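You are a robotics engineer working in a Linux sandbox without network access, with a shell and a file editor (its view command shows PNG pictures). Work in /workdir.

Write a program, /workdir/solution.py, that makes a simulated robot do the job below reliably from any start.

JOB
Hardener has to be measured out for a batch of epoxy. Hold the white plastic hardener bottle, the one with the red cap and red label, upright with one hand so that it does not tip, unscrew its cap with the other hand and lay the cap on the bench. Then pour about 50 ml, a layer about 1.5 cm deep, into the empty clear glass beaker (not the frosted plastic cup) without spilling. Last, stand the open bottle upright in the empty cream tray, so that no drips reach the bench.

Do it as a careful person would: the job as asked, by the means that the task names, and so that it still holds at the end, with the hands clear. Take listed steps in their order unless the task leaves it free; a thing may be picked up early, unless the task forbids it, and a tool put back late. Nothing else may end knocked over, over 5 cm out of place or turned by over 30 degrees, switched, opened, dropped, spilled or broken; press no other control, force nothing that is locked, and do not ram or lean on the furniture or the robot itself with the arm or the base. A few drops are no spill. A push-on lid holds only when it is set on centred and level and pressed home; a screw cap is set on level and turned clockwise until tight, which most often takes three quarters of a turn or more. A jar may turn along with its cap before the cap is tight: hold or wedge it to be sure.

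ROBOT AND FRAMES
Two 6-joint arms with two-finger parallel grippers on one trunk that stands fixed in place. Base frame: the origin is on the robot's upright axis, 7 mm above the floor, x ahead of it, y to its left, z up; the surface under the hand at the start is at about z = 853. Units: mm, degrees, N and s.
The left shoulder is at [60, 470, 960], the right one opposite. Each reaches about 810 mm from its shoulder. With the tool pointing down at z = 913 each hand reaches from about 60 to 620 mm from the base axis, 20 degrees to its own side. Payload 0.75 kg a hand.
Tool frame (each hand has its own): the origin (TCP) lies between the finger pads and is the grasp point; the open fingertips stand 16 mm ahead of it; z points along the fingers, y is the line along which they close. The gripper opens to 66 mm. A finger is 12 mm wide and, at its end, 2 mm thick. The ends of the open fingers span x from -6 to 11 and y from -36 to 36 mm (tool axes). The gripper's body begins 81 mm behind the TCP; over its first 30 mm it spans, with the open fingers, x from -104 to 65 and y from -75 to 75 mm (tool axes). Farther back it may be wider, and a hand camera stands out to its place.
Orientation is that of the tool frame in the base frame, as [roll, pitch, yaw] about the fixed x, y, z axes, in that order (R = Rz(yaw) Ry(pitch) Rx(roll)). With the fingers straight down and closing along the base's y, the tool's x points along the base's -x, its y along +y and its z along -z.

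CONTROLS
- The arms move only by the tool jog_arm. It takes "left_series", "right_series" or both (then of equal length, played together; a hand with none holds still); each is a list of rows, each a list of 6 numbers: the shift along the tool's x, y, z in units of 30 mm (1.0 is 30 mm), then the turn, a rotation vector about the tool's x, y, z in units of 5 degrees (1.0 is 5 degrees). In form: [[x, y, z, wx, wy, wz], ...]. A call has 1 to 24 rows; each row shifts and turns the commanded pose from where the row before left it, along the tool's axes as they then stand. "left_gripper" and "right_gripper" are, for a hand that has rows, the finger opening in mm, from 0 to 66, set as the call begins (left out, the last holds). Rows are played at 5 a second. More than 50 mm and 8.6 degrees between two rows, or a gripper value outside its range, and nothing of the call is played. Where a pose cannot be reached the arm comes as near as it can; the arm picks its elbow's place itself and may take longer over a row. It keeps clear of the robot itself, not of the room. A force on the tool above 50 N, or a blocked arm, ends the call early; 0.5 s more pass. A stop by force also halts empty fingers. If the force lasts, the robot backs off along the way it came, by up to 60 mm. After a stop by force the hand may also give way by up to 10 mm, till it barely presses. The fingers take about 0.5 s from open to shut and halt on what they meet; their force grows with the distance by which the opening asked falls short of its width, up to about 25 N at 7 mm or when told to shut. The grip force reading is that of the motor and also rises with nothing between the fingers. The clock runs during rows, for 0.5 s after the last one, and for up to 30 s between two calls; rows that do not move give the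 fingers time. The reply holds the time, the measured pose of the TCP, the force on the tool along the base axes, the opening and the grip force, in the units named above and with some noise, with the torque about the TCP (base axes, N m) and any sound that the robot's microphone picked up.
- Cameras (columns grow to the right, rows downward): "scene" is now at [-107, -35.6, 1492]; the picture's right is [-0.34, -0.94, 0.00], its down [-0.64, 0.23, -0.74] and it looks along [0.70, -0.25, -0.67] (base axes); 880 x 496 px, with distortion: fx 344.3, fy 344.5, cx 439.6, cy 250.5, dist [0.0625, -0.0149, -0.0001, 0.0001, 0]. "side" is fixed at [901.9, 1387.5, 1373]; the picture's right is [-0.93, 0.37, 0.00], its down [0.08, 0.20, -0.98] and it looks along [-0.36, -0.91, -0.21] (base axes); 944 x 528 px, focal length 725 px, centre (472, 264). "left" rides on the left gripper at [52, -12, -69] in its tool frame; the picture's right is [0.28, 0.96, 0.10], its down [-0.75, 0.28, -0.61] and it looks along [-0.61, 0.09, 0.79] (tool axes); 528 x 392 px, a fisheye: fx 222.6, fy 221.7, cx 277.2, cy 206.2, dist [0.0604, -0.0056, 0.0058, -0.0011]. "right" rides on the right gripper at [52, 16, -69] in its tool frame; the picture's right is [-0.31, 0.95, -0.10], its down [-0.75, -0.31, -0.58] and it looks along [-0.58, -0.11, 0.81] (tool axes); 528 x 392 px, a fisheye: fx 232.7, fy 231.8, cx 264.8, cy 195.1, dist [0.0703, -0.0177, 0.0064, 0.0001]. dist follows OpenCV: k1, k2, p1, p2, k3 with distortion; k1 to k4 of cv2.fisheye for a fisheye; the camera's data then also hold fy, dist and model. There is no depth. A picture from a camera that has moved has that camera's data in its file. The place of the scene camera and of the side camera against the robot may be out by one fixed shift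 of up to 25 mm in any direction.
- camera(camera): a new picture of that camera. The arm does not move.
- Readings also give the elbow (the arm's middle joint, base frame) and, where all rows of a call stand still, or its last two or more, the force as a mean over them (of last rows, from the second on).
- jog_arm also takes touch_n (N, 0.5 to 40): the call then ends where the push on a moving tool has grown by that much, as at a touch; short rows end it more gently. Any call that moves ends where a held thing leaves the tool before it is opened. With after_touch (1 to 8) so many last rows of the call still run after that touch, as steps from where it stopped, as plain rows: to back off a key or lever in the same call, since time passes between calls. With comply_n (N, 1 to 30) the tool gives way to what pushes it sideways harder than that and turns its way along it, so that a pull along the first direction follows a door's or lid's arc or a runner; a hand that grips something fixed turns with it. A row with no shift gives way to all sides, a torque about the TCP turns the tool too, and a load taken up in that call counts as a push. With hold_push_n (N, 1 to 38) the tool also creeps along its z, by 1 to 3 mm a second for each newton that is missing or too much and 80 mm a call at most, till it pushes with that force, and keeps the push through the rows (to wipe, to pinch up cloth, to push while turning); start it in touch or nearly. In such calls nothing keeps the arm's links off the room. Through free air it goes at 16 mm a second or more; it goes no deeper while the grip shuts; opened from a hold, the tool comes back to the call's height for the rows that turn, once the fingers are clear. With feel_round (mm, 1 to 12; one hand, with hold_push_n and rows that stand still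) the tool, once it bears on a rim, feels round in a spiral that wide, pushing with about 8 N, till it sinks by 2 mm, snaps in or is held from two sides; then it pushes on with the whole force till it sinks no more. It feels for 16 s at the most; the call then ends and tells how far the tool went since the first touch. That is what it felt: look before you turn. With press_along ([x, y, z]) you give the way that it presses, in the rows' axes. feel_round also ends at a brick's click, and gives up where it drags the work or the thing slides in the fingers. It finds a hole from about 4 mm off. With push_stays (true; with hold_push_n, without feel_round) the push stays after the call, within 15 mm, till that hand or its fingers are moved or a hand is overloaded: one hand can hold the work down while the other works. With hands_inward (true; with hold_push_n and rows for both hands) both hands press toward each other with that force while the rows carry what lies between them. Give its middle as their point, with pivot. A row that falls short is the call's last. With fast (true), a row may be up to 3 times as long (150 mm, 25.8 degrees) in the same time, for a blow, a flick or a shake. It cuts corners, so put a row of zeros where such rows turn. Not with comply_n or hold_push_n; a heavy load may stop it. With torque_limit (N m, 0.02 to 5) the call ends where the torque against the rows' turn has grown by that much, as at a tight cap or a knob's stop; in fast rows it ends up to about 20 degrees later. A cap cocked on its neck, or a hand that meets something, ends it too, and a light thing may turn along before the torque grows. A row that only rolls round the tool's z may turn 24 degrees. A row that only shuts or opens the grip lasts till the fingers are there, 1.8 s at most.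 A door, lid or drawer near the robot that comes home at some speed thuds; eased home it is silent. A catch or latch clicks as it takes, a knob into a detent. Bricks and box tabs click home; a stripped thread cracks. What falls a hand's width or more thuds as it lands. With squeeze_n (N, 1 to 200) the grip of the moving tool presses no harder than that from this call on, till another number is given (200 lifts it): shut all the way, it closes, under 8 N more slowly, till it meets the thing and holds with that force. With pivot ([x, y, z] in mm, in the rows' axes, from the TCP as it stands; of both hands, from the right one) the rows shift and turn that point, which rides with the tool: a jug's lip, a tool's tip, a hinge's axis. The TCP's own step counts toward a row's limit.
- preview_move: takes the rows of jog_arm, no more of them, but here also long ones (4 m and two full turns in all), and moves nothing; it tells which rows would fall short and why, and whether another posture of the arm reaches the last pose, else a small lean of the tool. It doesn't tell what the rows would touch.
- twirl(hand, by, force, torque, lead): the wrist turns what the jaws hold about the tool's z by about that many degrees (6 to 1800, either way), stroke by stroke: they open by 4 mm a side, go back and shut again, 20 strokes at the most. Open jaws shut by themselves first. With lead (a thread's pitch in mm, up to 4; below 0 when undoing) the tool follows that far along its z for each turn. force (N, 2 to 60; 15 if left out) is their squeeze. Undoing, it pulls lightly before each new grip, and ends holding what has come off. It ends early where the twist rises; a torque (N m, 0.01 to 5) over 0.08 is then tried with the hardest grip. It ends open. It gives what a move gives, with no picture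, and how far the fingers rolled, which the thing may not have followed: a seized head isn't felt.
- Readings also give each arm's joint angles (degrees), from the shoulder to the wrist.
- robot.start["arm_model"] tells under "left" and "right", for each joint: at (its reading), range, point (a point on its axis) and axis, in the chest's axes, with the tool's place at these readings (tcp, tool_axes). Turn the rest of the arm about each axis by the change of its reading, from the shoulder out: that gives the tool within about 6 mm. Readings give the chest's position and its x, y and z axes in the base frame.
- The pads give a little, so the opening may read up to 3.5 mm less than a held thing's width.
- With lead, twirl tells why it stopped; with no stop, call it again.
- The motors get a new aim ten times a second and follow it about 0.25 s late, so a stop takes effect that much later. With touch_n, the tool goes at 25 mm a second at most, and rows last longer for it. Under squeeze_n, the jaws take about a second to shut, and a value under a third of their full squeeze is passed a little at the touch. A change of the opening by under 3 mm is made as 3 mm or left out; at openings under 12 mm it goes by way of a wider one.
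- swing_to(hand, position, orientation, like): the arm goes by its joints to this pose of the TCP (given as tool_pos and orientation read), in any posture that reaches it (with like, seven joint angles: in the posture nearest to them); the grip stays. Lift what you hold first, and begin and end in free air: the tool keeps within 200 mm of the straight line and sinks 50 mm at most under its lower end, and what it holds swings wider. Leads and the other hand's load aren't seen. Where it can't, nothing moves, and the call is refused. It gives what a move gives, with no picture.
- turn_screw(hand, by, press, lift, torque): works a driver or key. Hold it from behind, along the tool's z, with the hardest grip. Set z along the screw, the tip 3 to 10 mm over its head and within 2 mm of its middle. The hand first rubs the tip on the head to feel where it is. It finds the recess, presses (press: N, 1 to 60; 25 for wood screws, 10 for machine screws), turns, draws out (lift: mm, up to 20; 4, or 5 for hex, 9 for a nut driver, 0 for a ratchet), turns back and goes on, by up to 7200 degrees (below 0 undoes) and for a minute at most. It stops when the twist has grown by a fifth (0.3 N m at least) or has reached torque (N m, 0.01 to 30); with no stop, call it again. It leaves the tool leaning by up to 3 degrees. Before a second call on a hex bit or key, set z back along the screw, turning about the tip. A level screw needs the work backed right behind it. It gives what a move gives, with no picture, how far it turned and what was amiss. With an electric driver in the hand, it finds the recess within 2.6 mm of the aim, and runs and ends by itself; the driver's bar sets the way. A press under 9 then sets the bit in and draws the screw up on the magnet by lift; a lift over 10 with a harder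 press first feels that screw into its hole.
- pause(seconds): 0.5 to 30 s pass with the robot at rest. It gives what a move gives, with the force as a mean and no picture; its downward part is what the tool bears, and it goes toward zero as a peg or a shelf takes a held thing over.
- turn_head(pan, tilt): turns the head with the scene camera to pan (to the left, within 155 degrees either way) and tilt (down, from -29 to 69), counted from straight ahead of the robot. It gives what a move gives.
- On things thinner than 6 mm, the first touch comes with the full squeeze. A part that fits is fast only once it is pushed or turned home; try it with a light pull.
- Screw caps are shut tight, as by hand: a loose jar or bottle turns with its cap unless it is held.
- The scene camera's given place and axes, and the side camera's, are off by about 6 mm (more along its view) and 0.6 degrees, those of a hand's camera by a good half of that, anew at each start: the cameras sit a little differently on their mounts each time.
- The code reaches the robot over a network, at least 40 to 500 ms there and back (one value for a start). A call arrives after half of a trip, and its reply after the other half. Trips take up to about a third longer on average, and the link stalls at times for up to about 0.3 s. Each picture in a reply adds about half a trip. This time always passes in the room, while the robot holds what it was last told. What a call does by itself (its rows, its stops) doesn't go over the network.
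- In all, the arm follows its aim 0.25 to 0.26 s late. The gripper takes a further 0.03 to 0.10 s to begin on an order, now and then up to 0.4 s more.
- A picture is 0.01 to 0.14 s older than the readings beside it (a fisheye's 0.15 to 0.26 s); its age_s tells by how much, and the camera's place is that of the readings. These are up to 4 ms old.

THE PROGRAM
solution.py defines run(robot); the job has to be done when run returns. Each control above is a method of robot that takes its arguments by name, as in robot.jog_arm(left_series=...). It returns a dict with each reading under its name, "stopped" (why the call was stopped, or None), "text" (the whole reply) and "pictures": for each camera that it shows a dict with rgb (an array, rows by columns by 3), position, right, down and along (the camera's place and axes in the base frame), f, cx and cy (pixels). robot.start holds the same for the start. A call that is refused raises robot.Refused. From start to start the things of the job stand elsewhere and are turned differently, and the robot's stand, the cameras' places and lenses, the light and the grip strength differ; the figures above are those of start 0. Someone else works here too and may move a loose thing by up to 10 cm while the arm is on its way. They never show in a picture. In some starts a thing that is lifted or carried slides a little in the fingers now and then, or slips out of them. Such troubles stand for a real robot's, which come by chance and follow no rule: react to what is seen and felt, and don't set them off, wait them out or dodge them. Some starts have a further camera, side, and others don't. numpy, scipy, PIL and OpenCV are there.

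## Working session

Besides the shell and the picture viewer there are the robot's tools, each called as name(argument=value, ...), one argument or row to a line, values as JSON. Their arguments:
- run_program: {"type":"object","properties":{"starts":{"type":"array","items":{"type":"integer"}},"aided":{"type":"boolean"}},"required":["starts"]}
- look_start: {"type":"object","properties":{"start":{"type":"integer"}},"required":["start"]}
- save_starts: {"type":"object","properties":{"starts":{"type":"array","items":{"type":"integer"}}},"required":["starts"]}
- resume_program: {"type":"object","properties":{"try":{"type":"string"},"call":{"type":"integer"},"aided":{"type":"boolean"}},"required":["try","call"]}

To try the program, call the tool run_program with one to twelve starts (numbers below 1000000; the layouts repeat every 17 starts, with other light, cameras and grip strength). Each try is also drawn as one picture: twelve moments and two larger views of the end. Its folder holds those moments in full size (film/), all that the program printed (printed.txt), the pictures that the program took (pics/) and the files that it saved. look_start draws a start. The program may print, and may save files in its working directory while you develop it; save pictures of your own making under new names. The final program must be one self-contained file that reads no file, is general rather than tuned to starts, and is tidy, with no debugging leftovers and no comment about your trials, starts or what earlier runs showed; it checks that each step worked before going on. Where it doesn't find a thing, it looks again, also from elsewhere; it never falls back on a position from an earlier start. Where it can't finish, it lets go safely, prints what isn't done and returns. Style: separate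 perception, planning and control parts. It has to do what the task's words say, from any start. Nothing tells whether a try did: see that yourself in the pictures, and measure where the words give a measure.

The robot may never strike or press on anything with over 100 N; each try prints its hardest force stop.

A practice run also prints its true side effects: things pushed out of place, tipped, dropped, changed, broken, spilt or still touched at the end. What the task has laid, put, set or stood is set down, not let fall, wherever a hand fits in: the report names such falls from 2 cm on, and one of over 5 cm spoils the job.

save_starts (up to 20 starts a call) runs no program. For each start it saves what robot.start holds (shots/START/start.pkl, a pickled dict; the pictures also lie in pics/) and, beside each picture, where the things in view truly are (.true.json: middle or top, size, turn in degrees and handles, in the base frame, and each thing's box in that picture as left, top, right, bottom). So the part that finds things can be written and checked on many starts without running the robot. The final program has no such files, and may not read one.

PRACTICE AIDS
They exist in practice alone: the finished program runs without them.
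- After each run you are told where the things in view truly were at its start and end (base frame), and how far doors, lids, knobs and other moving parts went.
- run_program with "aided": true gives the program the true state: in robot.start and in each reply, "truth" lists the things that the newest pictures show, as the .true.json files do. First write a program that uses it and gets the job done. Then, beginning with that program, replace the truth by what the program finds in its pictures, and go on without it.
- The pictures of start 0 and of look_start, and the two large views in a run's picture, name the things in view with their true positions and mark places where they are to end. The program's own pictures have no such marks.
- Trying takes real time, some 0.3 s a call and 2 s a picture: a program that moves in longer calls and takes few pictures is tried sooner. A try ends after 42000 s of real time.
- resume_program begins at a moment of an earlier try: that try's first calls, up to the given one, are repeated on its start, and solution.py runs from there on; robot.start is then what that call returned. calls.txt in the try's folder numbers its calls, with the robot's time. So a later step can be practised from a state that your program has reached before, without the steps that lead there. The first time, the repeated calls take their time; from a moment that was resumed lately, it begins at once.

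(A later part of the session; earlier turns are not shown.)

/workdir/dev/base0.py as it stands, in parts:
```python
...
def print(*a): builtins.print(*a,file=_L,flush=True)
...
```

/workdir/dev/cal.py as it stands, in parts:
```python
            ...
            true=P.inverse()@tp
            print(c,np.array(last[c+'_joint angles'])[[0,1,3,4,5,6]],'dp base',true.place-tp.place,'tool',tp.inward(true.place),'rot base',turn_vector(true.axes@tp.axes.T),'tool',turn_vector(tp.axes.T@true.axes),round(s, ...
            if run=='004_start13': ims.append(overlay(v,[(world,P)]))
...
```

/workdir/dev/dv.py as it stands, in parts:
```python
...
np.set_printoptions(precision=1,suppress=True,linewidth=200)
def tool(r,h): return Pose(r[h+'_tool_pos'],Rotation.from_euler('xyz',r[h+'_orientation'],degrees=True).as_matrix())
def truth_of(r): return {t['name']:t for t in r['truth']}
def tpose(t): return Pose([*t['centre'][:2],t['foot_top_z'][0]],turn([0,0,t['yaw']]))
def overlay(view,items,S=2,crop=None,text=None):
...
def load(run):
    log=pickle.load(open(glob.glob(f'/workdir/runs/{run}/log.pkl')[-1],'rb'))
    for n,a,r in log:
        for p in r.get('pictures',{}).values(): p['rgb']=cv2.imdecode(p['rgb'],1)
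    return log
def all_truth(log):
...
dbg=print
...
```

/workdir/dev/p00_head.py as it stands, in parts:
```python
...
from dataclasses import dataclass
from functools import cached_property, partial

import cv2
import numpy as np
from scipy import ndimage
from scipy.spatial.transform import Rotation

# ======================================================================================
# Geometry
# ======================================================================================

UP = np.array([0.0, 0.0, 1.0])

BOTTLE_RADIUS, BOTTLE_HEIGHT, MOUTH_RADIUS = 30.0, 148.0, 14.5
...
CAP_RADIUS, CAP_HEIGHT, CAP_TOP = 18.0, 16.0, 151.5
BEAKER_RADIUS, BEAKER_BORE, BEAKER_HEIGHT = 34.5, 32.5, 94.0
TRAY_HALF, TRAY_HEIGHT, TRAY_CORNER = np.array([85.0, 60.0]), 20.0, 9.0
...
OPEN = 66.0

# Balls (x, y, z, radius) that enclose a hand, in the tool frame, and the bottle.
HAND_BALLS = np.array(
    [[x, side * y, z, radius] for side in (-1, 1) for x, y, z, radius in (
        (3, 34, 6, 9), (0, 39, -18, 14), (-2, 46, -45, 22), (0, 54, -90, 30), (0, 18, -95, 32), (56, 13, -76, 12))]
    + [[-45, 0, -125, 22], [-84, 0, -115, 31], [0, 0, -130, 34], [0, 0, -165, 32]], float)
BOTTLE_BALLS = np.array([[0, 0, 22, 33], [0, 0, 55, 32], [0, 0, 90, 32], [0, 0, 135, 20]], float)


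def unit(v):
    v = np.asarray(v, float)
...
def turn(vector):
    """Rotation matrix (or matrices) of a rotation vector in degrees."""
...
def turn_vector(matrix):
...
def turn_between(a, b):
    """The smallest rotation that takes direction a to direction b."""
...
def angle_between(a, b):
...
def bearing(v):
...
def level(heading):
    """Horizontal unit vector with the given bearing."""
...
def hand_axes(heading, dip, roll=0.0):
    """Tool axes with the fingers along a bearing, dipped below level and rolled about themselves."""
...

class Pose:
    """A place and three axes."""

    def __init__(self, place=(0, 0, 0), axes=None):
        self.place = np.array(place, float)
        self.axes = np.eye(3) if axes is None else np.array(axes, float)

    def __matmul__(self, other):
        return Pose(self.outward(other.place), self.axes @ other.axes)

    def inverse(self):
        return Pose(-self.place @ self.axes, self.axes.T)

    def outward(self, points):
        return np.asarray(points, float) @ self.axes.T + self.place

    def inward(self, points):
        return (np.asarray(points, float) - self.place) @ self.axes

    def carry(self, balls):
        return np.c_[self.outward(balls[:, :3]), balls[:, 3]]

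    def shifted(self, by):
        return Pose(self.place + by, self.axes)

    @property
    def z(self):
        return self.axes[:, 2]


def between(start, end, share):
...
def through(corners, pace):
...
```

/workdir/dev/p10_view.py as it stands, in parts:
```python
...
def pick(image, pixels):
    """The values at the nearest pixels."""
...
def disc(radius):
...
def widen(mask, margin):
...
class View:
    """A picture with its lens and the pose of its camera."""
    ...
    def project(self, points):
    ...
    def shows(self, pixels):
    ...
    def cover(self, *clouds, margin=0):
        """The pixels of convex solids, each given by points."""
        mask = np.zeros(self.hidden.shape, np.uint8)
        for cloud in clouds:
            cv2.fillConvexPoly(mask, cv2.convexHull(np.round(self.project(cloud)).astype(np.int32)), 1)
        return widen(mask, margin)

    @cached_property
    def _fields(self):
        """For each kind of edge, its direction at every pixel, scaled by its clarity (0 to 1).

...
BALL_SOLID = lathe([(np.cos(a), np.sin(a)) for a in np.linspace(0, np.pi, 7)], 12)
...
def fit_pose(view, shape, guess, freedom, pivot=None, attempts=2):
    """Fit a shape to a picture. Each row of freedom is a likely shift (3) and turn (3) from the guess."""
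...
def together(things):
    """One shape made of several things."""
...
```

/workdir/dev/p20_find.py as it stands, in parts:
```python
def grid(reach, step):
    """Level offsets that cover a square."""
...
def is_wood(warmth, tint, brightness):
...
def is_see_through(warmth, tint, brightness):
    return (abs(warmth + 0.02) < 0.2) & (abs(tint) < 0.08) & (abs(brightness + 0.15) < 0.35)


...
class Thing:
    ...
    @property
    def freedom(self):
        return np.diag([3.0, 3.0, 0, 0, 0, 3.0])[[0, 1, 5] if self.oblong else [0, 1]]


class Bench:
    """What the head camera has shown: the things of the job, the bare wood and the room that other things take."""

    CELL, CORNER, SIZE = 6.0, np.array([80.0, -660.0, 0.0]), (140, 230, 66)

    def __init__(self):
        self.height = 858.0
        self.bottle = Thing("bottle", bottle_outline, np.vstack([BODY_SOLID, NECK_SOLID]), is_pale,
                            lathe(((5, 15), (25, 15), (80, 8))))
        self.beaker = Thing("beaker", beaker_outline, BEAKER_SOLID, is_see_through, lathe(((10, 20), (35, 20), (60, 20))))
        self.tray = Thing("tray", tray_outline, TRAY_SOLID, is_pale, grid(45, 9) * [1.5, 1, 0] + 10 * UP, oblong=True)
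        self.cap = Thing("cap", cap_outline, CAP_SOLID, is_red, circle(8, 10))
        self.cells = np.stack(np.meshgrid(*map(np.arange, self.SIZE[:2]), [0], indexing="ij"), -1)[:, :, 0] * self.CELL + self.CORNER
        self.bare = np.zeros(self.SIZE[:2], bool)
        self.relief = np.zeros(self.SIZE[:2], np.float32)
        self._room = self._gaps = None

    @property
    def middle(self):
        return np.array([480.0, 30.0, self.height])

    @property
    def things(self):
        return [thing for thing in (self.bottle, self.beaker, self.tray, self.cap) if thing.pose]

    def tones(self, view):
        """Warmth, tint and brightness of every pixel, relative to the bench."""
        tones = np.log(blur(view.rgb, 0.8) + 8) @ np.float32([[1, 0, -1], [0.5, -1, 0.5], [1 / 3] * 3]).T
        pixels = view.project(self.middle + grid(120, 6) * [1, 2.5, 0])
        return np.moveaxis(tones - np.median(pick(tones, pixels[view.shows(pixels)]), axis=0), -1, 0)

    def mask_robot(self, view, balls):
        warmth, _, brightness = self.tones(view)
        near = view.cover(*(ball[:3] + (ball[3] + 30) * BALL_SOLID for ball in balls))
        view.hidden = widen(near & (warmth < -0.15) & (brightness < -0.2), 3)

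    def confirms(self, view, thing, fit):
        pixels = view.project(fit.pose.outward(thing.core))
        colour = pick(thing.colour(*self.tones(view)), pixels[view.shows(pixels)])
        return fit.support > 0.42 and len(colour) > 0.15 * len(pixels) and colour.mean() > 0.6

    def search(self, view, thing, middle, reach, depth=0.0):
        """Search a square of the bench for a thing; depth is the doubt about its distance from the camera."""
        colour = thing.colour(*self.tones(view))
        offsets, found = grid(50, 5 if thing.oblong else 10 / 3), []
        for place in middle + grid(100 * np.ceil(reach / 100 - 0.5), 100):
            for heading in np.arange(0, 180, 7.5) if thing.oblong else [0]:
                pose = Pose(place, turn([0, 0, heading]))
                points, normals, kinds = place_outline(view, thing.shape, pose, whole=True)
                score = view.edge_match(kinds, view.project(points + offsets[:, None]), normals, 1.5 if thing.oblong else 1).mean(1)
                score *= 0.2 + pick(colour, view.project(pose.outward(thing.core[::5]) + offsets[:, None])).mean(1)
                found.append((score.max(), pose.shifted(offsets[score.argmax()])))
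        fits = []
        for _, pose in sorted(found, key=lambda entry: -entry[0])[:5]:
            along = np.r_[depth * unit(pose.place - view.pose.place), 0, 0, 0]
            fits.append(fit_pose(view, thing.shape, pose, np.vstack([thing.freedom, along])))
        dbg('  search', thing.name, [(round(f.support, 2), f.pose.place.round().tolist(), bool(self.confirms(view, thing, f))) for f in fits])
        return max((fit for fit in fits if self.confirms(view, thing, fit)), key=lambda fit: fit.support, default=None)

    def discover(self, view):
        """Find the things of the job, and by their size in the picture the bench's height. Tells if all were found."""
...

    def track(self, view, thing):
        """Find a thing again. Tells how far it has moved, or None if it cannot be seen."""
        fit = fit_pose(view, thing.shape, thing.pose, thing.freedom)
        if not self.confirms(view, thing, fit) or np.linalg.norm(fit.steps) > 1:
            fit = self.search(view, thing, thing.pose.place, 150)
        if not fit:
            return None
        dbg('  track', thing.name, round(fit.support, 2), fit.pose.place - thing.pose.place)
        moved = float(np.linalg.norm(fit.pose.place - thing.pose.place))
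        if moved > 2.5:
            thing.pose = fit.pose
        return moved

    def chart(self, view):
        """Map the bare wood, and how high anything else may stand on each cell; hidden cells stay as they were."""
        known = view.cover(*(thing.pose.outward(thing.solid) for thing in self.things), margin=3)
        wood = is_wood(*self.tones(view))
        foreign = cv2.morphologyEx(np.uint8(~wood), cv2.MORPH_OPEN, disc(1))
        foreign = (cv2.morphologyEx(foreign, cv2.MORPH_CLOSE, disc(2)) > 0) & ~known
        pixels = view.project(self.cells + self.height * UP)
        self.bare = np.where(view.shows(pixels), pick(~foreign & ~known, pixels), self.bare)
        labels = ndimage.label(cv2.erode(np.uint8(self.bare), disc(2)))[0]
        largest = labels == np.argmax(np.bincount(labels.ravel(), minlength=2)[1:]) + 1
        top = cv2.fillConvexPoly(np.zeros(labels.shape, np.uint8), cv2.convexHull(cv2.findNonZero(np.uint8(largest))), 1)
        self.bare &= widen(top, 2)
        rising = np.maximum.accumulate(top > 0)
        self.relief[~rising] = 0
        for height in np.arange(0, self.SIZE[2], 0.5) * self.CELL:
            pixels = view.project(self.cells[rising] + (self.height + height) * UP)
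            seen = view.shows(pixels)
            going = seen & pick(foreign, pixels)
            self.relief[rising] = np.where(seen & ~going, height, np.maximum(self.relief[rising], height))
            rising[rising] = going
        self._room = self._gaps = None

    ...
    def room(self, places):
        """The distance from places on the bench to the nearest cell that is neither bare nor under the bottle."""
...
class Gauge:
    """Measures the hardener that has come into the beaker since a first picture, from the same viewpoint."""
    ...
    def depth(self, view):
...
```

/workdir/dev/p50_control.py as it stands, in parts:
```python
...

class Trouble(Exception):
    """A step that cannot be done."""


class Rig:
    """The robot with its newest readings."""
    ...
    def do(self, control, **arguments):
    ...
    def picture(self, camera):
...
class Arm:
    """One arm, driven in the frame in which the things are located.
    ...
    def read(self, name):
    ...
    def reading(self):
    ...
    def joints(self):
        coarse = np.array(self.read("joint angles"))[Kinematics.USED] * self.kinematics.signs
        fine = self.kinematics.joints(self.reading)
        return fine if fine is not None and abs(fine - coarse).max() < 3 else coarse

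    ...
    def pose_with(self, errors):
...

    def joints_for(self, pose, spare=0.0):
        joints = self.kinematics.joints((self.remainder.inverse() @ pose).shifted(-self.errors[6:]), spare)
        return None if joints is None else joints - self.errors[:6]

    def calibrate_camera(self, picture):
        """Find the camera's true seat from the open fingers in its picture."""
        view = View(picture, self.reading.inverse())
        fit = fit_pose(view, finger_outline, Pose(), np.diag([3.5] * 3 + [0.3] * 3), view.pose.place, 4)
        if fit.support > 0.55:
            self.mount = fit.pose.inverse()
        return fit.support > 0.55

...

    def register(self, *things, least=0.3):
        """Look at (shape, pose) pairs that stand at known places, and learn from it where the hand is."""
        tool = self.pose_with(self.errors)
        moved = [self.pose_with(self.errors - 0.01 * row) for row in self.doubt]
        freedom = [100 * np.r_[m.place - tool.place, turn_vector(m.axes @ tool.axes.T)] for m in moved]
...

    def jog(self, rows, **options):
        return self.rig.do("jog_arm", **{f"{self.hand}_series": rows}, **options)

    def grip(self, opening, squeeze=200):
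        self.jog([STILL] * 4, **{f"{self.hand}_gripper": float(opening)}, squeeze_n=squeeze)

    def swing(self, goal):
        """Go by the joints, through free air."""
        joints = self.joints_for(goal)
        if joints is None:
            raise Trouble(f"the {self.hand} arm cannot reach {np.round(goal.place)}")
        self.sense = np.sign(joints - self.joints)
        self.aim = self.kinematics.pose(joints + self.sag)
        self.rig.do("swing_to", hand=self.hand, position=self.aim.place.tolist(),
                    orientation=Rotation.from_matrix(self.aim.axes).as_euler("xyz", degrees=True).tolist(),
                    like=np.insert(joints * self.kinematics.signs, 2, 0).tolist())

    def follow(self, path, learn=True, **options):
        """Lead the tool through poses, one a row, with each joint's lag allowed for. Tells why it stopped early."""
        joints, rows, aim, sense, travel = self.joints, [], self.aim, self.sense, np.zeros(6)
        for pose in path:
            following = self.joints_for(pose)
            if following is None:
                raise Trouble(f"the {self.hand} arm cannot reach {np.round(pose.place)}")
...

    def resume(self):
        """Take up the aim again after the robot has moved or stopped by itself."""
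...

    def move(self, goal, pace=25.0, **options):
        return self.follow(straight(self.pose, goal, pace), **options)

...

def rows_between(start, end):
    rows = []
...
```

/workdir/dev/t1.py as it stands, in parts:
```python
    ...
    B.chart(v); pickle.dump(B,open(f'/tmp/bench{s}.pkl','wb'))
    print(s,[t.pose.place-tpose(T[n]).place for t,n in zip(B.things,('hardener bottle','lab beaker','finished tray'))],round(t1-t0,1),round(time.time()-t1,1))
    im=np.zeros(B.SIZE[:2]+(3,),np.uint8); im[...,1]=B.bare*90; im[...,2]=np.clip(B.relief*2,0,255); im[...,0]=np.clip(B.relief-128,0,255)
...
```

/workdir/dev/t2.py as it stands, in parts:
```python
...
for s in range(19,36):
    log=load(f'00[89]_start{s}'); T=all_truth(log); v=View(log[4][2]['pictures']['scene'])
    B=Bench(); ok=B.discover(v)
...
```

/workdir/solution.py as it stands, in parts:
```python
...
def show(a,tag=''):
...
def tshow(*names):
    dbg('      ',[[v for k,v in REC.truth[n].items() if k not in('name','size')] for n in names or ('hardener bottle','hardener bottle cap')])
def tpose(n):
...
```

```bash
cd /workdir/dev; python3 - <<'E'
s=open('p20_find.py').read()
s=s.replace("(abs(warmth + 0.02) < 0.2) & (abs(tint) < 0.08) & (abs(brightness + 0.15) < 0.35)","(warmth > -0.25) & (abs(tint) < 0.12) & (abs(brightness + 0.25) < 0.45)")
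a=s.index("    def mask_robot"); b=s.index("    def search(")
s=s[:a]+'''    def mask_robot(self, view, balls):
        """Mark the dark pixels near these balls as hidden."""
        warmth, _, brightness = self.tones(view)
        view.hidden = widen(view.cover_balls(balls, 25) & (warmth < -0.15) & (brightness < -0.2), 3)

    def confirms(self, view, thing, fit, support=0.48, in_sight=0.4):
        pixels = view.project(fit.pose.outward(thing.core))
        colour = pick(thing.colour(*self.tones(view)), pixels[view.shows(pixels)])
        return fit.support > support and len(colour) > in_sight * len(pixels) and colour.mean() > 0.55

'''+s[b:]
a=s.index("    def track"); b=s.index("        labels = ndimage")
s=s[:a]+'''    def track(self, view, thing):
        """Find a thing again. Tells how far it has moved, or None if it is not to be seen."""
        fit = fit_pose(view, thing.shape, thing.pose, thing.freedom)
        if not self.confirms(view, thing, fit, 0.42, 0.15) or np.linalg.norm(fit.steps) > 1.5:
            dbg('  track doubt', thing.name, round(fit.support, 2), fit.steps, 'sight', round(thing.in_sight(view), 2))
            fit = self.search(view, thing, thing.pose.place, 150)
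        if not fit:
            return None
        dbg('  track', thing.name, round(fit.support, 2), fit.pose.place - thing.pose.place, 'sight', round(thing.in_sight(view), 2))
        moved = float(np.linalg.norm(fit.pose.place - thing.pose.place))
        if moved > 2.5:
            thing.pose = fit.pose
        return moved

    def chart(self, view, covered):
        """Map the bare wood, and how high anything else may stand on each cell; covered cells stay as they were."""
        tones = self.tones(view)
        known = view.cover(*(thing.pose.outward(thing.solid) for thing in self.things), margin=4)
        foreign = cv2.morphologyEx(np.uint8(~is_wood(*tones)), cv2.MORPH_OPEN, disc(1))
        foreign = (cv2.morphologyEx(foreign, cv2.MORPH_CLOSE, disc(2)) > 0) & ~known
        pixels = view.project(self.cells + self.height * UP)
        seen = view.shows(pixels) & ~pick(covered, pixels)
        self.bare = np.where(seen, pick(~foreign & ~known & (tones[2] > -0.45), pixels), self.bare)
'''+s[b:]
s=s.replace("            seen = view.shows(pixels)\n","            seen = view.shows(pixels) & ~pick(covered, pixels)\n")
s=s.replace('''if self.oblong else [0, 1]]
''','''if self.oblong else [0, 1]]

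    def in_sight(self, view):
        return float(view.shows(view.project(self.pose.outward(self.solid))).mean())
''')
open('p20_find.py','w').write(s)
s=open('p10_view.py').read()
s=s.replace("""        return widen(mask, margin)
""","""        return widen(mask, margin)

    def cover_balls(self, balls, spare):
        return self.cover(*(ball[:3] + (ball[3] + spare) * BALL_SOLID for ball in balls))
""")
open('p10_view.py','w').write(s)
s=open('p00_head.py').read()
s=s.replace("from functools import cached_property, partial\n","from functools import cached_property, partial\nfrom itertools import product\n")
s=s.replace("[0, 0, 135, 20]], float)\n","[0, 0, 135, 20]], float)\nCAP_BALLS = np.array([[0, 0, 8, 18]], float)\nNO_BALLS = np.zeros((0, 4))\n").replace("in the tool frame, and the bottle.","in the tool frame, the bottle and the cap.")
open('p00_head.py','w').write(s)
E
cat > p30_plan.py <<'E'

# ======================================================================================
# Planning
# ======================================================================================

PARKED = {"left": Pose([250, 400, 1130], hand_axes(-55, 75)), "right": Pose([250, -400, 1130], hand_axes(55, 75))}
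GRIP_HEIGHT, GRIP_DIP = 82.0, 10.0
APPROACH = ((85, 140), (85, 5), (55, 0), (25, 0), (0, 0))  # (back, up) on the way to the grip on the bottle
RETREAT = ((20, 25), (40, 85), (70, 150))
STROKE = 90.0         # of the hand that unscrews
CAP_LIFT = 36.0       # takes the cap clear of the neck
STATION_RISE = 75.0   # the bottle comes to the beaker this far above where it pours
DRY_TILT, AIM_TILT, LAST_TILT = 45.0, 60.0, 103.0
TRAY_HOVER = 45.0
WATCH_RISE = 150.0


def body_grip(place, heading):
    """The hand on the body of a bottle that stands at a place."""
    return Pose(place + GRIP_HEIGHT * UP + 3 * level(heading), hand_axes(heading, GRIP_DIP))


def drawn_back(pose, back, up):
    return pose.shifted(up * UP - back * level(bearing(pose.z)))


def cap_grip(place, heading, dip=90.0):
    """The hand on the cap of a bottle that stands at a place."""
    axes = hand_axes(heading, dip)
    return Pose(place + (CAP_TOP - 6.5) * UP - 9 * axes[:, 2], axes)


def backed_off(pose, distance):
    return pose.shifted(-distance * pose.z)


def rolled(pose, angle):
    return pose @ Pose(axes=turn([0, 0, angle]))


def standing(held, place, axes):
    """The pose of a hand, near the given axes, that has what it holds upright at a place."""
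    axes = turn_between(axes @ held.z, UP) @ axes
    return Pose(place - axes @ held.place, axes)


def pouring_station(held, beaker, axes):
    """The pose from which a mere roll of the hand brings the bottle's lip over the middle of the beaker."""
    bottle = rolled(Pose(axes=axes), 85) @ held
    lip = bottle.outward((BOTTLE_HEIGHT + 4) * UP) + MOUTH_RADIUS * unit(bottle.z * bottle.z[2] - UP)
    return Pose(beaker + (BEAKER_HEIGHT + 31) * UP - lip, axes)


def shortfall(value, wanted, scale):
    return float(np.sum(np.square(np.clip(wanted - value, 0, None) / scale)))


def cheapest(options, what):
    """The best of (cost, plan) options."""
    cost, plan = min(options, key=lambda option: option[0], default=(np.inf, None))
    dbg('  plan', what, round(cost, 1))
    if cost == np.inf:
        raise Trouble(f"there is no free way {what}")
    return plan


class Planner:
    """Chooses places, grips and ways that the arms reach with ease and that keep them clear of everything."""

    def __init__(self, bench, left, right):
        self.bench, self.left, self.right = bench, left, right

    def strains(self, arm, poses, load=NO_BALLS, others=NO_BALLS, sights=NO_BALLS, twist=0.0):
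        """How badly each of a sequence of poses suits an arm. The load is in the tool frame."""
        costs = []
        for pose in poses:
            joints = arm.joints_for(pose, twist)
            if joints is None:
                return np.array([np.inf])
            twist, own = joints[3], arm.balls(joints)
            balls = np.vstack([own, pose.carry(load)])
            gaps = np.minimum(self.bench.gaps(balls), gaps_between(balls, others))
            if gaps.min() < -12:
                return np.array([np.inf])
            costs.append(shortfall(gaps, 28, 9) + shortfall(gaps.min(), 8, 2)
                         + shortfall(gaps_between(own, sights).min(), 0, 12)
                         + shortfall(joints[2] - arm.kinematics.crook, 48, 8) + shortfall(abs(joints[4]), 20, 7)
                         + shortfall(abs(joints[:, None] - arm.kinematics.limits), 10, 3))
        return np.array(costs)

    def outward(self, arm, place):
        return bearing(place - arm.kinematics.shoulder)

    def free_places(self, near, room):
        """Places with that much bare wood around them, the nearest first."""
        places = near * [1, 1, 0] + self.bench.height * UP + grid(360, 20)
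        places = places[self.bench.room(places) > room]
        return places[np.argsort(np.linalg.norm(places - near, axis=1))]

    def route(self, arm, start, goal, held, load, others=NO_BALLS):
        """The cost and the corners of the best way to carry a thing: up, across, perhaps by a bend, and down."""
        def raised(pose, height):
            return pose.shifted(max(0.0, self.bench.height + height - (pose @ held).place[2]) * UP)

        best, across = (np.inf, None), level(bearing(goal.place - start.place) + 90)
        ways = product((30, 75, 125, 175), (30, 75, 125, 175), (0, -90, 90), (0.5, 0.1, 0.9))
        for effort, (first, last, bend, share) in sorted(((w[0] + w[1] + abs(w[2])) / 100 + abs(w[3] - 0.5), w) for w in ways):
            if effort > best[0]:
                break
            begin, end = raised(start, first), raised(goal, last)
            middle = Pose((begin.place + end.place) / 2 + bend * across, between(begin, end, share).axes)
            corners = [start, begin, middle, end, goal]
            cost = effort + self.strains(arm, through(corners, 40), held.carry(load), others, twist=arm.joints[3]).sum() / 4
            best = min(best, (cost, corners), key=lambda option: option[0])
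        return best

    def hold_options(self, place):
        for swerve in range(-40, 41, 10):
            grip = body_grip(place, self.outward(self.left, place) + swerve)
            poses = [drawn_back(grip, *step) for step in APPROACH[:2] + ((0, 0), (0, 30))]
            yield self.strains(self.left, poses).max() + (swerve / 30) ** 2, grip

    def unscrew_options(self, place, others):
        for swerve in range(-150, 61, 30):
            grip = cap_grip(place, self.outward(self.right, place) + swerve)
            poses = [backed_off(grip, CAP_LIFT)] + [rolled(grip, -share * STROKE) for share in (0, 0.5, 1)]
            yield self.strains(self.right, poses, others=others).max() + ((swerve + 45) / 150) ** 2, grip

    def workplace(self):
        """Where both hands can work on the bottle: where it stands, unless another place is clearly better."""
        here, options = self.bench.bottle.pose.place, [(np.inf, None)]
        for place in [here, *self.free_places(here, 64)]:
            effort = 0 if place is here else 4 + np.linalg.norm(place - here) / 100
            if effort > min(cost for cost, _ in options):
                break
            above = backed_off(cap_grip(place, self.outward(self.right, place)), CAP_LIFT)
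            effort += self.strains(self.right, [above]).max()
            if effort < np.inf:
                options.append((effort + min(cost for cost, _ in self.hold_options(place)), place))
        return cheapest(options, "to work on the bottle")

    def hold(self):
        return cheapest(self.hold_options(self.bench.bottle.pose.place), "to hold the bottle")

    def unscrewing(self):
        return cheapest(self.unscrew_options(self.bench.bottle.pose.place, self.left.balls()), "to the cap")

    def fetching(self, place):
        """The grip on the cap that takes the closed bottle to a place, and the pose that sets it down there."""
        here, options = self.bench.bottle.pose.place, []
        for dip, swerve in product(range(90, 39, -10), (0, -25, 25)):
            grips = [cap_grip(spot, self.outward(self.right, spot) + swerve, dip) for spot in (here, place)]
            poses = [pose for grip in grips for pose in (backed_off(grip, CAP_LIFT), grip, grip.shifted(30 * UP))]
            options.append((self.strains(self.right, poses).max() + (90 - dip) / 15 + abs(swerve) / 25, grips))
        return cheapest(options, "to move the bottle")

    def cap_route(self, held):
        """The way from over the bottle to a free place for the cap."""
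        arm, bottle, options = self.right, self.bench.bottle.pose, [(np.inf, None)]
        others = np.vstack([self.left.balls(), bottle.carry(BOTTLE_BALLS)]) + [0, 0, 0, 12]
        for place in self.free_places(bottle.place, 45):
            effort = np.linalg.norm(place - bottle.place) / 100
            if effort > min(cost for cost, _ in options):
                break
            effort += shortfall(self.bench.room(place), 75, 12)
            effort += shortfall(np.linalg.norm(place - self.bench.beaker.pose.place), 240, 60)
            for swerve in (0, -45, -90):
                goal = standing(held, place, turn([0, 0, swerve]) @ arm.pose.axes)
                poses = [goal.shifted(height * UP) for height in (170, 85, 0)]
                options.append((effort - swerve / 200 + self.strains(arm, poses, others=others).max(), goal))
        goal = cheapest(options, "to lay the cap down")
        return cheapest([self.route(arm, arm.pose, goal, held, CAP_BALLS, others - [0, 0, 0, 12])], "to carry the cap")

    def sight_lines(self, eye, targets):
        """Balls along the lines from the head camera to (x, y, z, radius) targets."""
        return np.vstack([np.linspace(target, [*eye, 0], 30)[1:18] for target in targets])

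    def pouring(self, held, eye):
        """The way of the bottle to the beaker, and the pose from which the other hand's camera watches the level."""
        arm, beaker, load, options = self.left, self.bench.beaker.pose.place, held.carry(BOTTLE_BALLS), []
        sights = self.sight_lines(eye, [[*beaker + BEAKER_HEIGHT * UP, 30], [*beaker + (BEAKER_HEIGHT + 60) * UP, 25]])
        for swerve in range(-60, 61, 10):
            axes = standing(held, beaker, hand_axes(self.outward(arm, beaker) + swerve, GRIP_DIP)).axes
            station = pouring_station(held, beaker, axes)
            poses = [rolled(station.shifted(STATION_RISE * UP), tilt) for tilt in (0, DRY_TILT)]
            poses += [rolled(station, tilt) for tilt in (DRY_TILT, AIM_TILT, 75, 90)]
            if self.strains(arm, poses + [rolled(station, LAST_TILT)]).max() < np.inf:
                options.append((self.strains(arm, poses, load).max() + self.strains(arm, poses[::3], sights=sights).sum(), poses))
        routes = []
        for cost, poses in sorted(options, key=lambda option: option[0])[:3]:
            effort, corners = self.route(arm, arm.pose, poses[0], held, BOTTLE_BALLS)
            routes.append((cost + effort, (corners, poses)))
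        corners, poses = cheapest(routes, "to the beaker")
        others = np.vstack([pose.carry(np.vstack([HAND_BALLS, load])) for pose in poses])
        options = []
        for swerve, dip, distance in product(range(-60, 61, 15), (40, 50, 60), (110, 140, 180)):
            heading = self.outward(self.right, beaker) + swerve
            watch = Pose(beaker + 48 * UP - distance * level(heading), hand_axes(heading, dip))
            poses = [watch.shifted(share * WATCH_RISE * UP) for share in (1, 0.5, 0)]
            cost = self.strains(self.right, poses, others=others).max() + self.strains(self.right, [watch], sights=sights).max()
            cost += shortfall(self.bench.room(beaker - 85 * level(heading)), 20, 10)
            options.append((cost + distance / 25 + abs(swerve) / 60 + abs(dip - 50) / 15, watch))
        return corners, cheapest(options, "to watch the beaker")

    def tray_route(self, held):
        """The way of the bottle to just above its place in the tray."""
        arm, options = self.left, []
        for x, y, swerve in product((-30, -15, 0, 15, 30), (-9, 0, 9), range(-60, 61, 10)):
            place = self.bench.tray.pose.outward([x, y, 0])
            grip = standing(held, place + 2 * UP, hand_axes(self.outward(arm, place) + swerve, GRIP_DIP))
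            hover = grip.shifted(TRAY_HOVER * UP)
            cost = self.strains(arm, [hover, grip], held.carry(BOTTLE_BALLS[2:])).max()
            cost += self.strains(arm, [drawn_back(grip, *step) for step in RETREAT]).mean()
            options.append((cost + (x / 20) ** 2 + (y / 5) ** 2, hover))
        routes = []
        for cost, hover in sorted(options, key=lambda option: option[0])[:3]:
            effort, corners = self.route(arm, arm.pose, hover, held, BOTTLE_BALLS)
            routes.append((cost + effort, corners))
        return cheapest(routes, "to the tray")

E
python3 - <<'E'
s=open('/workdir/dev/p00_head.py').read()
s=s.replace('''class Pose:
''','''def gaps_between(balls, others):
    """The distance from each ball to the nearest of the others."""
    return (np.linalg.norm(balls[:, None, :3] - others[:, :3], axis=-1) - others[:, 3]).min(1, initial=1e3) - balls[:, 3]


class Pose:
''').replace('''from scipy.spatial.transform import Rotation
''','''from scipy.spatial.transform import Rotation


class Trouble(Exception):
    """A step that did not work."""

''')
open('/workdir/dev/p00_head.py','w').write(s)
s=open('/workdir/dev/p50_control.py').read()
s=s.replace('''class Trouble(Exception):
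    """A step that cannot be done."""


''','')
s='\n'+s
s=s.replace("fine = self.kinematics.joints(self.reading)","fine = self.kinematics.joints(self.reading, coarse[3])")
a=s.index("    def joints_for"); b=s.index("    def calibrate_camera")
s=s[:a]+'''    def joints_for(self, pose, twist=0.0):
        joints = self.kinematics.joints((self.remainder.inverse() @ pose).shifted(-self.errors[6:]), twist)
        return None if joints is None else joints - self.errors[:6]

    def balls(self, joints=None):
        balls = self.kinematics.balls((self.joints if joints is None else joints) + self.errors[:6])
        return (self.remainder @ Pose(self.errors[6:])).carry(balls)

'''+s[b:]
a=s.index("    def register"); b=s.index("    def jog(")
s=s[:a]+'''    def freedom(self):
        """The shifts and turns of the tool that its likely errors cause."""
        tool = self.pose_with(self.errors)
        moved = [self.pose_with(self.errors + 0.01 * row) for row in self.doubt]
        rows = [100 * np.r_[m.place - tool.place, turn_vector(m.axes @ tool.axes.T)] for m in moved]
        return np.vstack([rows, np.diag([2.0] * 3 + [0.6] * 3)])

    def learn(self, fit, tool, limit):
        """Take a fit as telling that the tool is at a pose, unless it is weak or moves the tool beyond a limit."""
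        dbg('  learn', self.hand, round(fit.support, 2), 'moved', tool.place - self.pose.place, turn_vector(tool.axes @ self.pose.axes.T), 'chi', round(np.linalg.norm(fit.steps), 1))
        if fit.support < 0.3 or np.linalg.norm(tool.place - self.pose.place) > limit:
            return False
        self.errors = self.errors + fit.steps[:9] @ self.doubt
        self.doubt = np.linalg.cholesky(fit.covariance[:9, :9]).T @ self.doubt
        self.remainder = tool @ self.pose_with(self.errors).inverse()
        return True

    def register(self, things, limit):
        """Look at things that stand at known places, and learn from it where the hand is."""
        tool = self.pose_with(self.errors)
        view = View(self.rig.picture(self.hand), tool @ self.mount @ self.reading.inverse())
        fit = fit_pose(view, together(things), Pose(), -self.freedom(), tool.place, 4)
        return self.learn(fit, fit.pose.inverse() @ tool, limit)

    def observe(self, view, shape, held, limit):
        """Learn where the hand is from how another camera shows what it holds."""
        tool = self.pose_with(self.errors)
        fit = fit_pose(view, shape, tool @ held, np.vstack([self.freedom(), 3 * np.eye(3, 6)]), tool.place, 4)
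        return self.learn(fit, fit.pose @ held.inverse(), limit)

    def inspect(self, shape, held):
        """The pose, in the tool frame, at which the hand's own camera shows what it holds."""
        view = View(self.rig.picture(self.hand), self.mount @ self.reading.inverse())
        fit = fit_pose(view, shape, held, np.diag([4.0, 0.7, 2.5, 0, 2.0, 1.0]), np.zeros(3), 3)
        dbg('  inspect', round(fit.support, 2), fit.pose.outward(GRIP_HEIGHT * UP), fit.pose.z * 57.3, 'steps', fit.steps)
        return fit.pose if fit.support > 0.3 else held

'''+s[b:]
s=s.replace('''squeeze_n=squeeze)

''','''squeeze_n=squeeze)

    def holds(self, diameter):
        return diameter - 9 < self.width < diameter + 2

    def roll(self, angle, pace, rise=0.0):
        """Turn the last joint alone, by pace degrees a row, while the tool backs off by rise."""
        count = max(1, int(np.ceil(abs(angle) / pace)))
        stopped = self.jog([[0, 0, -rise / count / 30, 0, 0, angle / count / 5]] * count)["stopped"]
        self.aim = rolled(backed_off(self.aim, rise), angle)
        self.sense[5] = np.sign(angle)
        if stopped:
            self.resume()
            raise Trouble(f"the {self.hand} hand was stopped: {stopped}")

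''')
s=s.replace("following = self.joints_for(pose)\n","following = self.joints_for(pose, joints[3])\n")
a=s.index("    def move("); b=s.index("def rows_between")
s=s[:a]+'''    def move(self, *corners, pace=20.0):
        stopped = self.follow(through([self.pose, *corners], pace))
        if stopped:
            raise Trouble(f"the {self.hand} hand was stopped: {stopped}")

    def settle(self, goal, pace=10.0, tolerance=1.5):
        for _ in range(4):
            self.move(goal, pace=pace)
            if np.linalg.norm(self.pose.place - goal.place) < tolerance:
                break
        dbg('  settle', self.hand, _, self.pose.place - goal.place, turn_vector(self.pose.axes @ goal.axes.T), 'q', self.joints)

    def set_down(self, goal):
        """Lower the hand to about a pose, in short steps, until what it holds bears on the surface."""
        self.settle(goal.shifted(26 * UP), tolerance=3)
        self.move(goal.shifted(12 * UP), pace=5)
        for height in np.arange(9, -20, -2.5):
            aim = goal.shifted(height * UP)
            stopped = self.follow([aim], learn=False)
            dbg('     down', height, self.pose.place - aim.place, self.read('force'))
            if stopped or self.pose.place[2] - aim.place[2] > 4:
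                self.follow([self.pose], learn=False)
                return
        raise Trouble(f"the {self.hand} hand met no surface")


'''+s[b:]+'\n'
open('/workdir/dev/p50_control.py','w').write(s)
E
cat > p60_job.py <<'E'

# ======================================================================================
# The job
# ======================================================================================

HEAD_VIEWS = ((0, 48), (22, 52), (-22, 52), (0, 62))  # (pan, tilt)
WANTED_DEPTH = 15.0
THREAD_PITCH = 3.0


class Job:
    """The steps of the job. After a setback the hands back off, look again and go on from what is done."""

    def __init__(self, robot):
        self.rig, self.bench = Rig(robot), Bench()
        self.left, self.right = Arm(self.rig, "left"), Arm(self.rig, "right")
        self.planner = Planner(self.bench, self.left, self.right)
        self.held = None      # the bottle's pose in the left hand
        self.carried = None   # the cap or the closed bottle in the right hand, as balls in its tool frame
        self.eye = None       # the head camera's place
        self.depth = 0.0      # of the hardener in the beaker
        self.opened = self.in_tray = False

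    # ---- Looking

    def look(self):
        view = View(self.rig.picture("scene"))
        self.bench.mask_robot(view, np.vstack([self.left.balls(), self.right.balls()]))
        self.eye = view.pose.place
        return view

    def loads(self):
        """Balls around what the hands have lifted."""
        lifted = self.held and not self.bench.bottle.pose
        return np.vstack([(self.left.pose @ self.held).carry(BOTTLE_BALLS) if lifted else NO_BALLS,
                          NO_BALLS if self.carried is None else self.right.pose.carry(self.carried)])

    def chart(self, view):
        self.bench.chart(view, view.cover_balls(np.vstack([self.left.balls(), self.right.balls(), self.loads()]), 35))

    def survey(self):
        """Find the things, and learn where the hands are in relation to them."""
        for arm in (self.left, self.right):
            calibrated = arm.calibrate_camera(self.rig.picture(arm.hand))
            arm.swing(PARKED[arm.hand])
            if not calibrated:
                arm.calibrate_camera(self.rig.picture(arm.hand))
        for pan, tilt in HEAD_VIEWS:
            self.rig.do("turn_head", pan=pan, tilt=tilt)
            view = self.look()
            if self.bench.discover(view):
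                self.chart(view)
                for arm in (self.left, self.right):
                    arm.register(self.bench.things, 60)
                return
        raise Trouble("the bottle, the beaker and the tray are not all to be seen")

    def review(self, needed=None):
        """Look at everything again, from elsewhere too if the needed thing does not show. Tells if anything moved."""
        changed = False
        for pan, tilt in HEAD_VIEWS[1:] + HEAD_VIEWS[:1]:
            view = self.look()
            view.hidden |= view.cover_balls(self.loads(), 10)
            moves = {thing.name: self.bench.track(view, thing) for thing in self.bench.things}
            changed |= any(moved and moved > 10 for moved in moves.values())
            self.chart(view)
            if not needed or moves[needed.name] is not None:
                return changed
            self.rig.do("turn_head", pan=pan, tilt=tilt)
        raise Trouble(f"the {needed.name} is not to be seen")

    def expect_no_change(self, needed=None):
        if self.review(needed):
            raise Trouble("something on the bench has been moved")

    def home_in(self, arm, limit):
        if not arm.register([self.bench.bottle], limit):
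            raise Trouble(f"the {arm.hand} hand does not see the bottle where it stood")

    # ---- Opening

    def reach_cap(self, grip):
        arm, hover = self.right, backed_off(grip, CAP_LIFT)
        arm.swing(hover.shifted(45 * UP - 50 * level(self.planner.outward(arm, grip.place))))
        self.expect_no_change()
        arm.register(self.bench.things, 35)
        for pose, limit in ((hover, 20), (backed_off(grip, 20), 8), (grip, 8)):
            arm.settle(pose)
            self.home_in(arm, limit)
        if np.linalg.norm(arm.pose.place - grip.place) > 1.5:
            arm.settle(grip)

    def pinch_cap(self):
        self.right.grip(0)
        if not self.right.holds(2 * CAP_RADIUS):
            raise Trouble("the right hand has missed the cap")

    def move_bottle(self, place):
        """Take the closed bottle by its cap to where both hands reach it."""
        arm, bottle = self.right, self.bench.bottle
        grip, goal = self.planner.fetching(place)
        self.reach_cap(grip)
        arm.grip(0, 6)
        self.pinch_cap()
        held = arm.pose.inverse() @ bottle.pose
        goal = standing(held, place, goal.axes)
        corners = cheapest([self.planner.route(arm, arm.pose, goal, held, BOTTLE_BALLS)], "to carry the bottle")
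        try:
            arm.move(corners[1], pace=8)
            dbg('lifted', *truth())
            arm.move(*corners[2:-1], pace=15)
            arm.set_down(goal)
        finally:
            bottle.pose = Pose([*(arm.pose @ held).place[:2], self.bench.height])
        dbg('set', *truth())
        self.withdraw_right()
        self.review(bottle)
        dbg('moved', *truth())

    def hold_bottle(self):
        arm, bottle = self.left, self.bench.bottle
        place = self.planner.workplace()
        if np.linalg.norm(place - bottle.pose.place) > 1:
            dbg('relocate', bottle.pose.place, place)
            self.move_bottle(place)
        grip = self.planner.hold()
        above, *stops, _ = (drawn_back(grip, *step) for step in APPROACH)
        arm.swing(Pose(drawn_back(above, 60, 10).place, hand_axes(bearing(grip.z), 50)))
        arm.register(self.bench.things, 35)
        arm.swing(above)
        self.expect_no_change()
        for pose, limit in zip(stops, (22, 10, 8)):
            arm.settle(pose, tolerance=limit / 6)
            self.home_in(arm, limit)
        arm.settle(stops[-1])
        arm.move(grip, pace=8)
        self.home_in(arm, 8)
        dbg('pre', *truth())
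        arm.grip(0, 6)
        arm.grip(0)
        if not arm.holds(2 * BOTTLE_RADIUS):
            raise Trouble("the left hand has missed the bottle")
        self.held = arm.inspect(bottle.shape, arm.pose.inverse() @ bottle.pose)
        dbg('held', arm.width, *truth())

    def unscrew(self):
        arm = self.right
        self.reach_cap(self.planner.unscrewing())
        for stroke in range(6):
            if stroke:
                arm.grip(2 * CAP_RADIUS + 12)
                arm.roll(STROKE, 22.5)
            self.pinch_cap()
            arm.roll(-STROKE, 15, rise=THREAD_PITCH * STROKE / 360 if stroke < 4 else 0)
            dbg('stroke', arm.width, *truth())
        seat, holder = arm.pose, self.left.pose
        arm.move(seat.shifted(14 * UP), pace=3)
        dbg('test lift', arm.pose.place - seat.place, self.left.pose.place - holder.place, arm.width, *truth())
        if not arm.holds(2 * CAP_RADIUS):
            raise Trouble("the cap has stayed on the bottle")
        if (arm.pose.place - seat.place - self.left.pose.place + holder.place)[2] < 9:
            arm.move(seat, pace=5)
            raise Trouble("the cap is not loose yet")
        arm.move(seat.shifted((CAP_LIFT - 3) * UP), pace=8)
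        self.lay_cap(seat.inverse() @ Pose(seat.outward(10 * UP) - 8 * UP))

    def lay_cap(self, held):
        arm, bench = self.right, self.bench
        corners = self.planner.cap_route(held)
        arm.move(*corners[1:-1])
        arm.set_down(corners[-1])
        bench.cap.pose = Pose([*(arm.pose @ held).place[:2], bench.height])
        bench.bottle.shape = partial(bottle_outline, capped=False)
        self.opened = True
        dbg('cap down', *truth())
        self.withdraw_right()

    # ---- Pouring

    def carry(self, corners):
        """Take the bottle along a way in the left hand, and see how it lies in the fingers then."""
        self.bench.bottle.pose = None
        self.left.move(corners[1], pace=8)
        self.left.move(*corners[2:], pace=14)
        self.held = self.left.inspect(self.bench.bottle.shape, self.held)
        dbg('carried', (self.left.pose @ self.held).outward(74 * UP), self.left.pose.place - corners[-1].place, self.left.joints, *truth())

    def aim_mouth(self, axes, tilt):
        """Put the hand where the lip will be over the middle of the beaker, as the head camera shows the two."""
        arm, bench = self.left, self.bench
        for _ in range(3):
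            self.expect_no_change()
            self.held = arm.inspect(bench.bottle.shape, self.held)
            arm.observe(self.look(), bench.bottle.shape, self.held, 25)
            goal = rolled(pouring_station(self.held, bench.beaker.pose.place, axes), tilt)
            dbg('aim', arm.pose.place - goal.place, 'rel', (arm.pose @ self.held).outward(74 * UP) - bench.beaker.pose.place, *truth())
            if np.linalg.norm(arm.pose.place - goal.place) < 5:
                return
            arm.settle(goal, pace=5, tolerance=3)

    def dose(self, gauge, axes):
        """Tilt the bottle by small steps, for a flow that slows as the layer nears its depth, and tilt it back."""
        tilt, before, history = DRY_TILT, self.depth, []
        while tilt < LAST_TILT:
            now, self.depth = self.rig.readings["time_s"], before + gauge.depth(self.right.look())
            then, earlier = next(((t, d) for t, d in reversed(history) if t < now - 1.5), (now - 1.5, before))
            history.append((now, self.depth))
            rise = max(0.0, self.depth - earlier) / (now - then)
            dbg('   dose', now, tilt, round(self.left.joints[5], 2), round(self.depth, 2), round(rise, 2))
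            if self.depth + 1.5 * rise > WANTED_DEPTH:
                break
            if self.depth == before and tilt == AIM_TILT:
                self.aim_mouth(axes, tilt)
            wanted = np.clip((WANTED_DEPTH - self.depth) / 8, 0.35, 1.0)
            step = 5 if tilt < AIM_TILT and self.depth == before else 1.5 if self.depth == before else 0.6 if rise < wanted else 0
            self.left.roll(step, 2.5)
            tilt += step
        self.left.roll(DRY_TILT - tilt, 8)
        self.rig.do("pause", seconds=2)
        self.depth = before + gauge.depth(self.right.look())
        dbg('POURED', self.depth, tilt)

    def pour(self):
        arm, bench = self.left, self.bench
        self.review()
        corners, watch = self.planner.pouring(self.held, self.eye)
        self.carry(corners)
        self.right.swing(watch.shifted(WATCH_RISE * UP))
        self.expect_no_change(bench.beaker)
        self.right.register(bench.things, 20)
        self.right.settle(watch, pace=20, tolerance=3)
        axes = corners[-1].axes
        arm.roll(DRY_TILT, 4)
        arm.observe(self.look(), bench.bottle.shape, self.held, 30)
        arm.settle(rolled(pouring_station(self.held, bench.beaker.pose.place, axes), DRY_TILT), tolerance=3)
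        self.dose(Gauge(self.right.look(), bench.beaker.pose), axes)
        self.withdraw_right()
        self.right_bottle()

    def right_bottle(self):
        """Lift the tilted bottle clear of the beaker and turn it upright."""
        arm = self.left
        arm.move(arm.pose.shifted(STATION_RISE * UP), pace=12)
        axis, up = self.held.z, UP @ arm.pose.axes
        arm.roll((bearing(up) - bearing(axis) + 180) % 360 - 180, 5)

    # ---- Putting away

    def stand_in_tray(self):
        arm, bench = self.left, self.bench
        self.review()
        corners = self.planner.tray_route(self.held)
        place = (corners[-1] @ self.held).place - TRAY_HOVER * UP
        self.carry(corners)
        self.expect_no_change(bench.tray)
        arm.observe(self.look(), bench.bottle.shape, self.held, 25)
        arm.set_down(standing(self.held, place, corners[-1].axes))
        dbg('in tray', bench.tray.pose.inward(place), *truth())
        self.release_bottle()
        self.review(bench.bottle)
        self.in_tray = bool(np.all(abs(bench.tray.pose.inward(bench.bottle.pose.place)[:2]) < TRAY_HALF - BOTTLE_RADIUS + 3))
        dbg('end', bench.tray.pose.inward(bench.bottle.pose.place), *truth())

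    def release_bottle(self):
        self.bench.bottle.pose = Pose([*(self.left.pose @ self.held).place[:2], self.bench.height])
        self.held = None
        self.withdraw_left()

    def withdraw_left(self):
        arm = self.left
        if np.linalg.norm(arm.pose.place - PARKED["left"].place) > 80:
            arm.grip(OPEN)
            if arm.pose.place[2] < self.bench.height + 200:
                arm.move(*(drawn_back(arm.pose, *step) for step in RETREAT), pace=10)
            arm.swing(PARKED["left"])

    def withdraw_right(self):
        arm = self.right
        if np.linalg.norm(arm.pose.place - PARKED["right"].place) > 80:
            arm.grip(OPEN)
            clear = backed_off(arm.pose, 25)
            clear = clear.shifted(max(0.0, self.bench.height + 185 - clear.place[2]) * UP)
            if arm.pose.place[2] < self.bench.height + 200:
                arm.move(clear, clear.shifted(45 * UP - 50 * level(self.planner.outward(arm, clear.place))), pace=14)
            arm.swing(PARKED["right"])

    def work(self):
        if not self.bench.tray.pose:
            self.survey()
            dbg('#', checkpoint(self), *truth())
        if not self.held:
            self.hold_bottle()
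            dbg('#', checkpoint(self))
        if not self.opened:
            self.unscrew()
            dbg('#', checkpoint(self))
        if self.depth < WANTED_DEPTH - 2:
            self.pour()
            dbg('#', checkpoint(self))
        self.stand_in_tray()


def run(robot):
    job = Job(robot)
    dbg('#', restore(job))
    job.work()
E
cat > x_common.py <<'E'

def truth():
    T=REC.truth
    if not T: return []
    out=['| T']
    b=T.get('hardener bottle'); c=T.get('hardener bottle cap'); k=T.get('lab beaker'); y=T.get('finished tray')
    if b: out+=['b',b['centre'],'yaw',b['yaw'],'tilt',b['tilt'],'foot',b['foot_top_z'][0]]
    if c: out+=['cap',c['centre'],c['yaw'],c['tilt']]
    if b and k and b['tilt']>20: out+=['rel',np.array(b['centre'])-[*k['centre'][:2],k['foot_top_z'][0]]+2*level(k['yaw'])]
    if b and y:
        p=Pose([*y['centre'][:2],y['foot_top_z'][0]],turn([0,0,y['yaw']])).inward(b['centre'])-[0,0,74]
        if abs(p).max()<80: out+=['intray',p]
    return out
def _enc(v):
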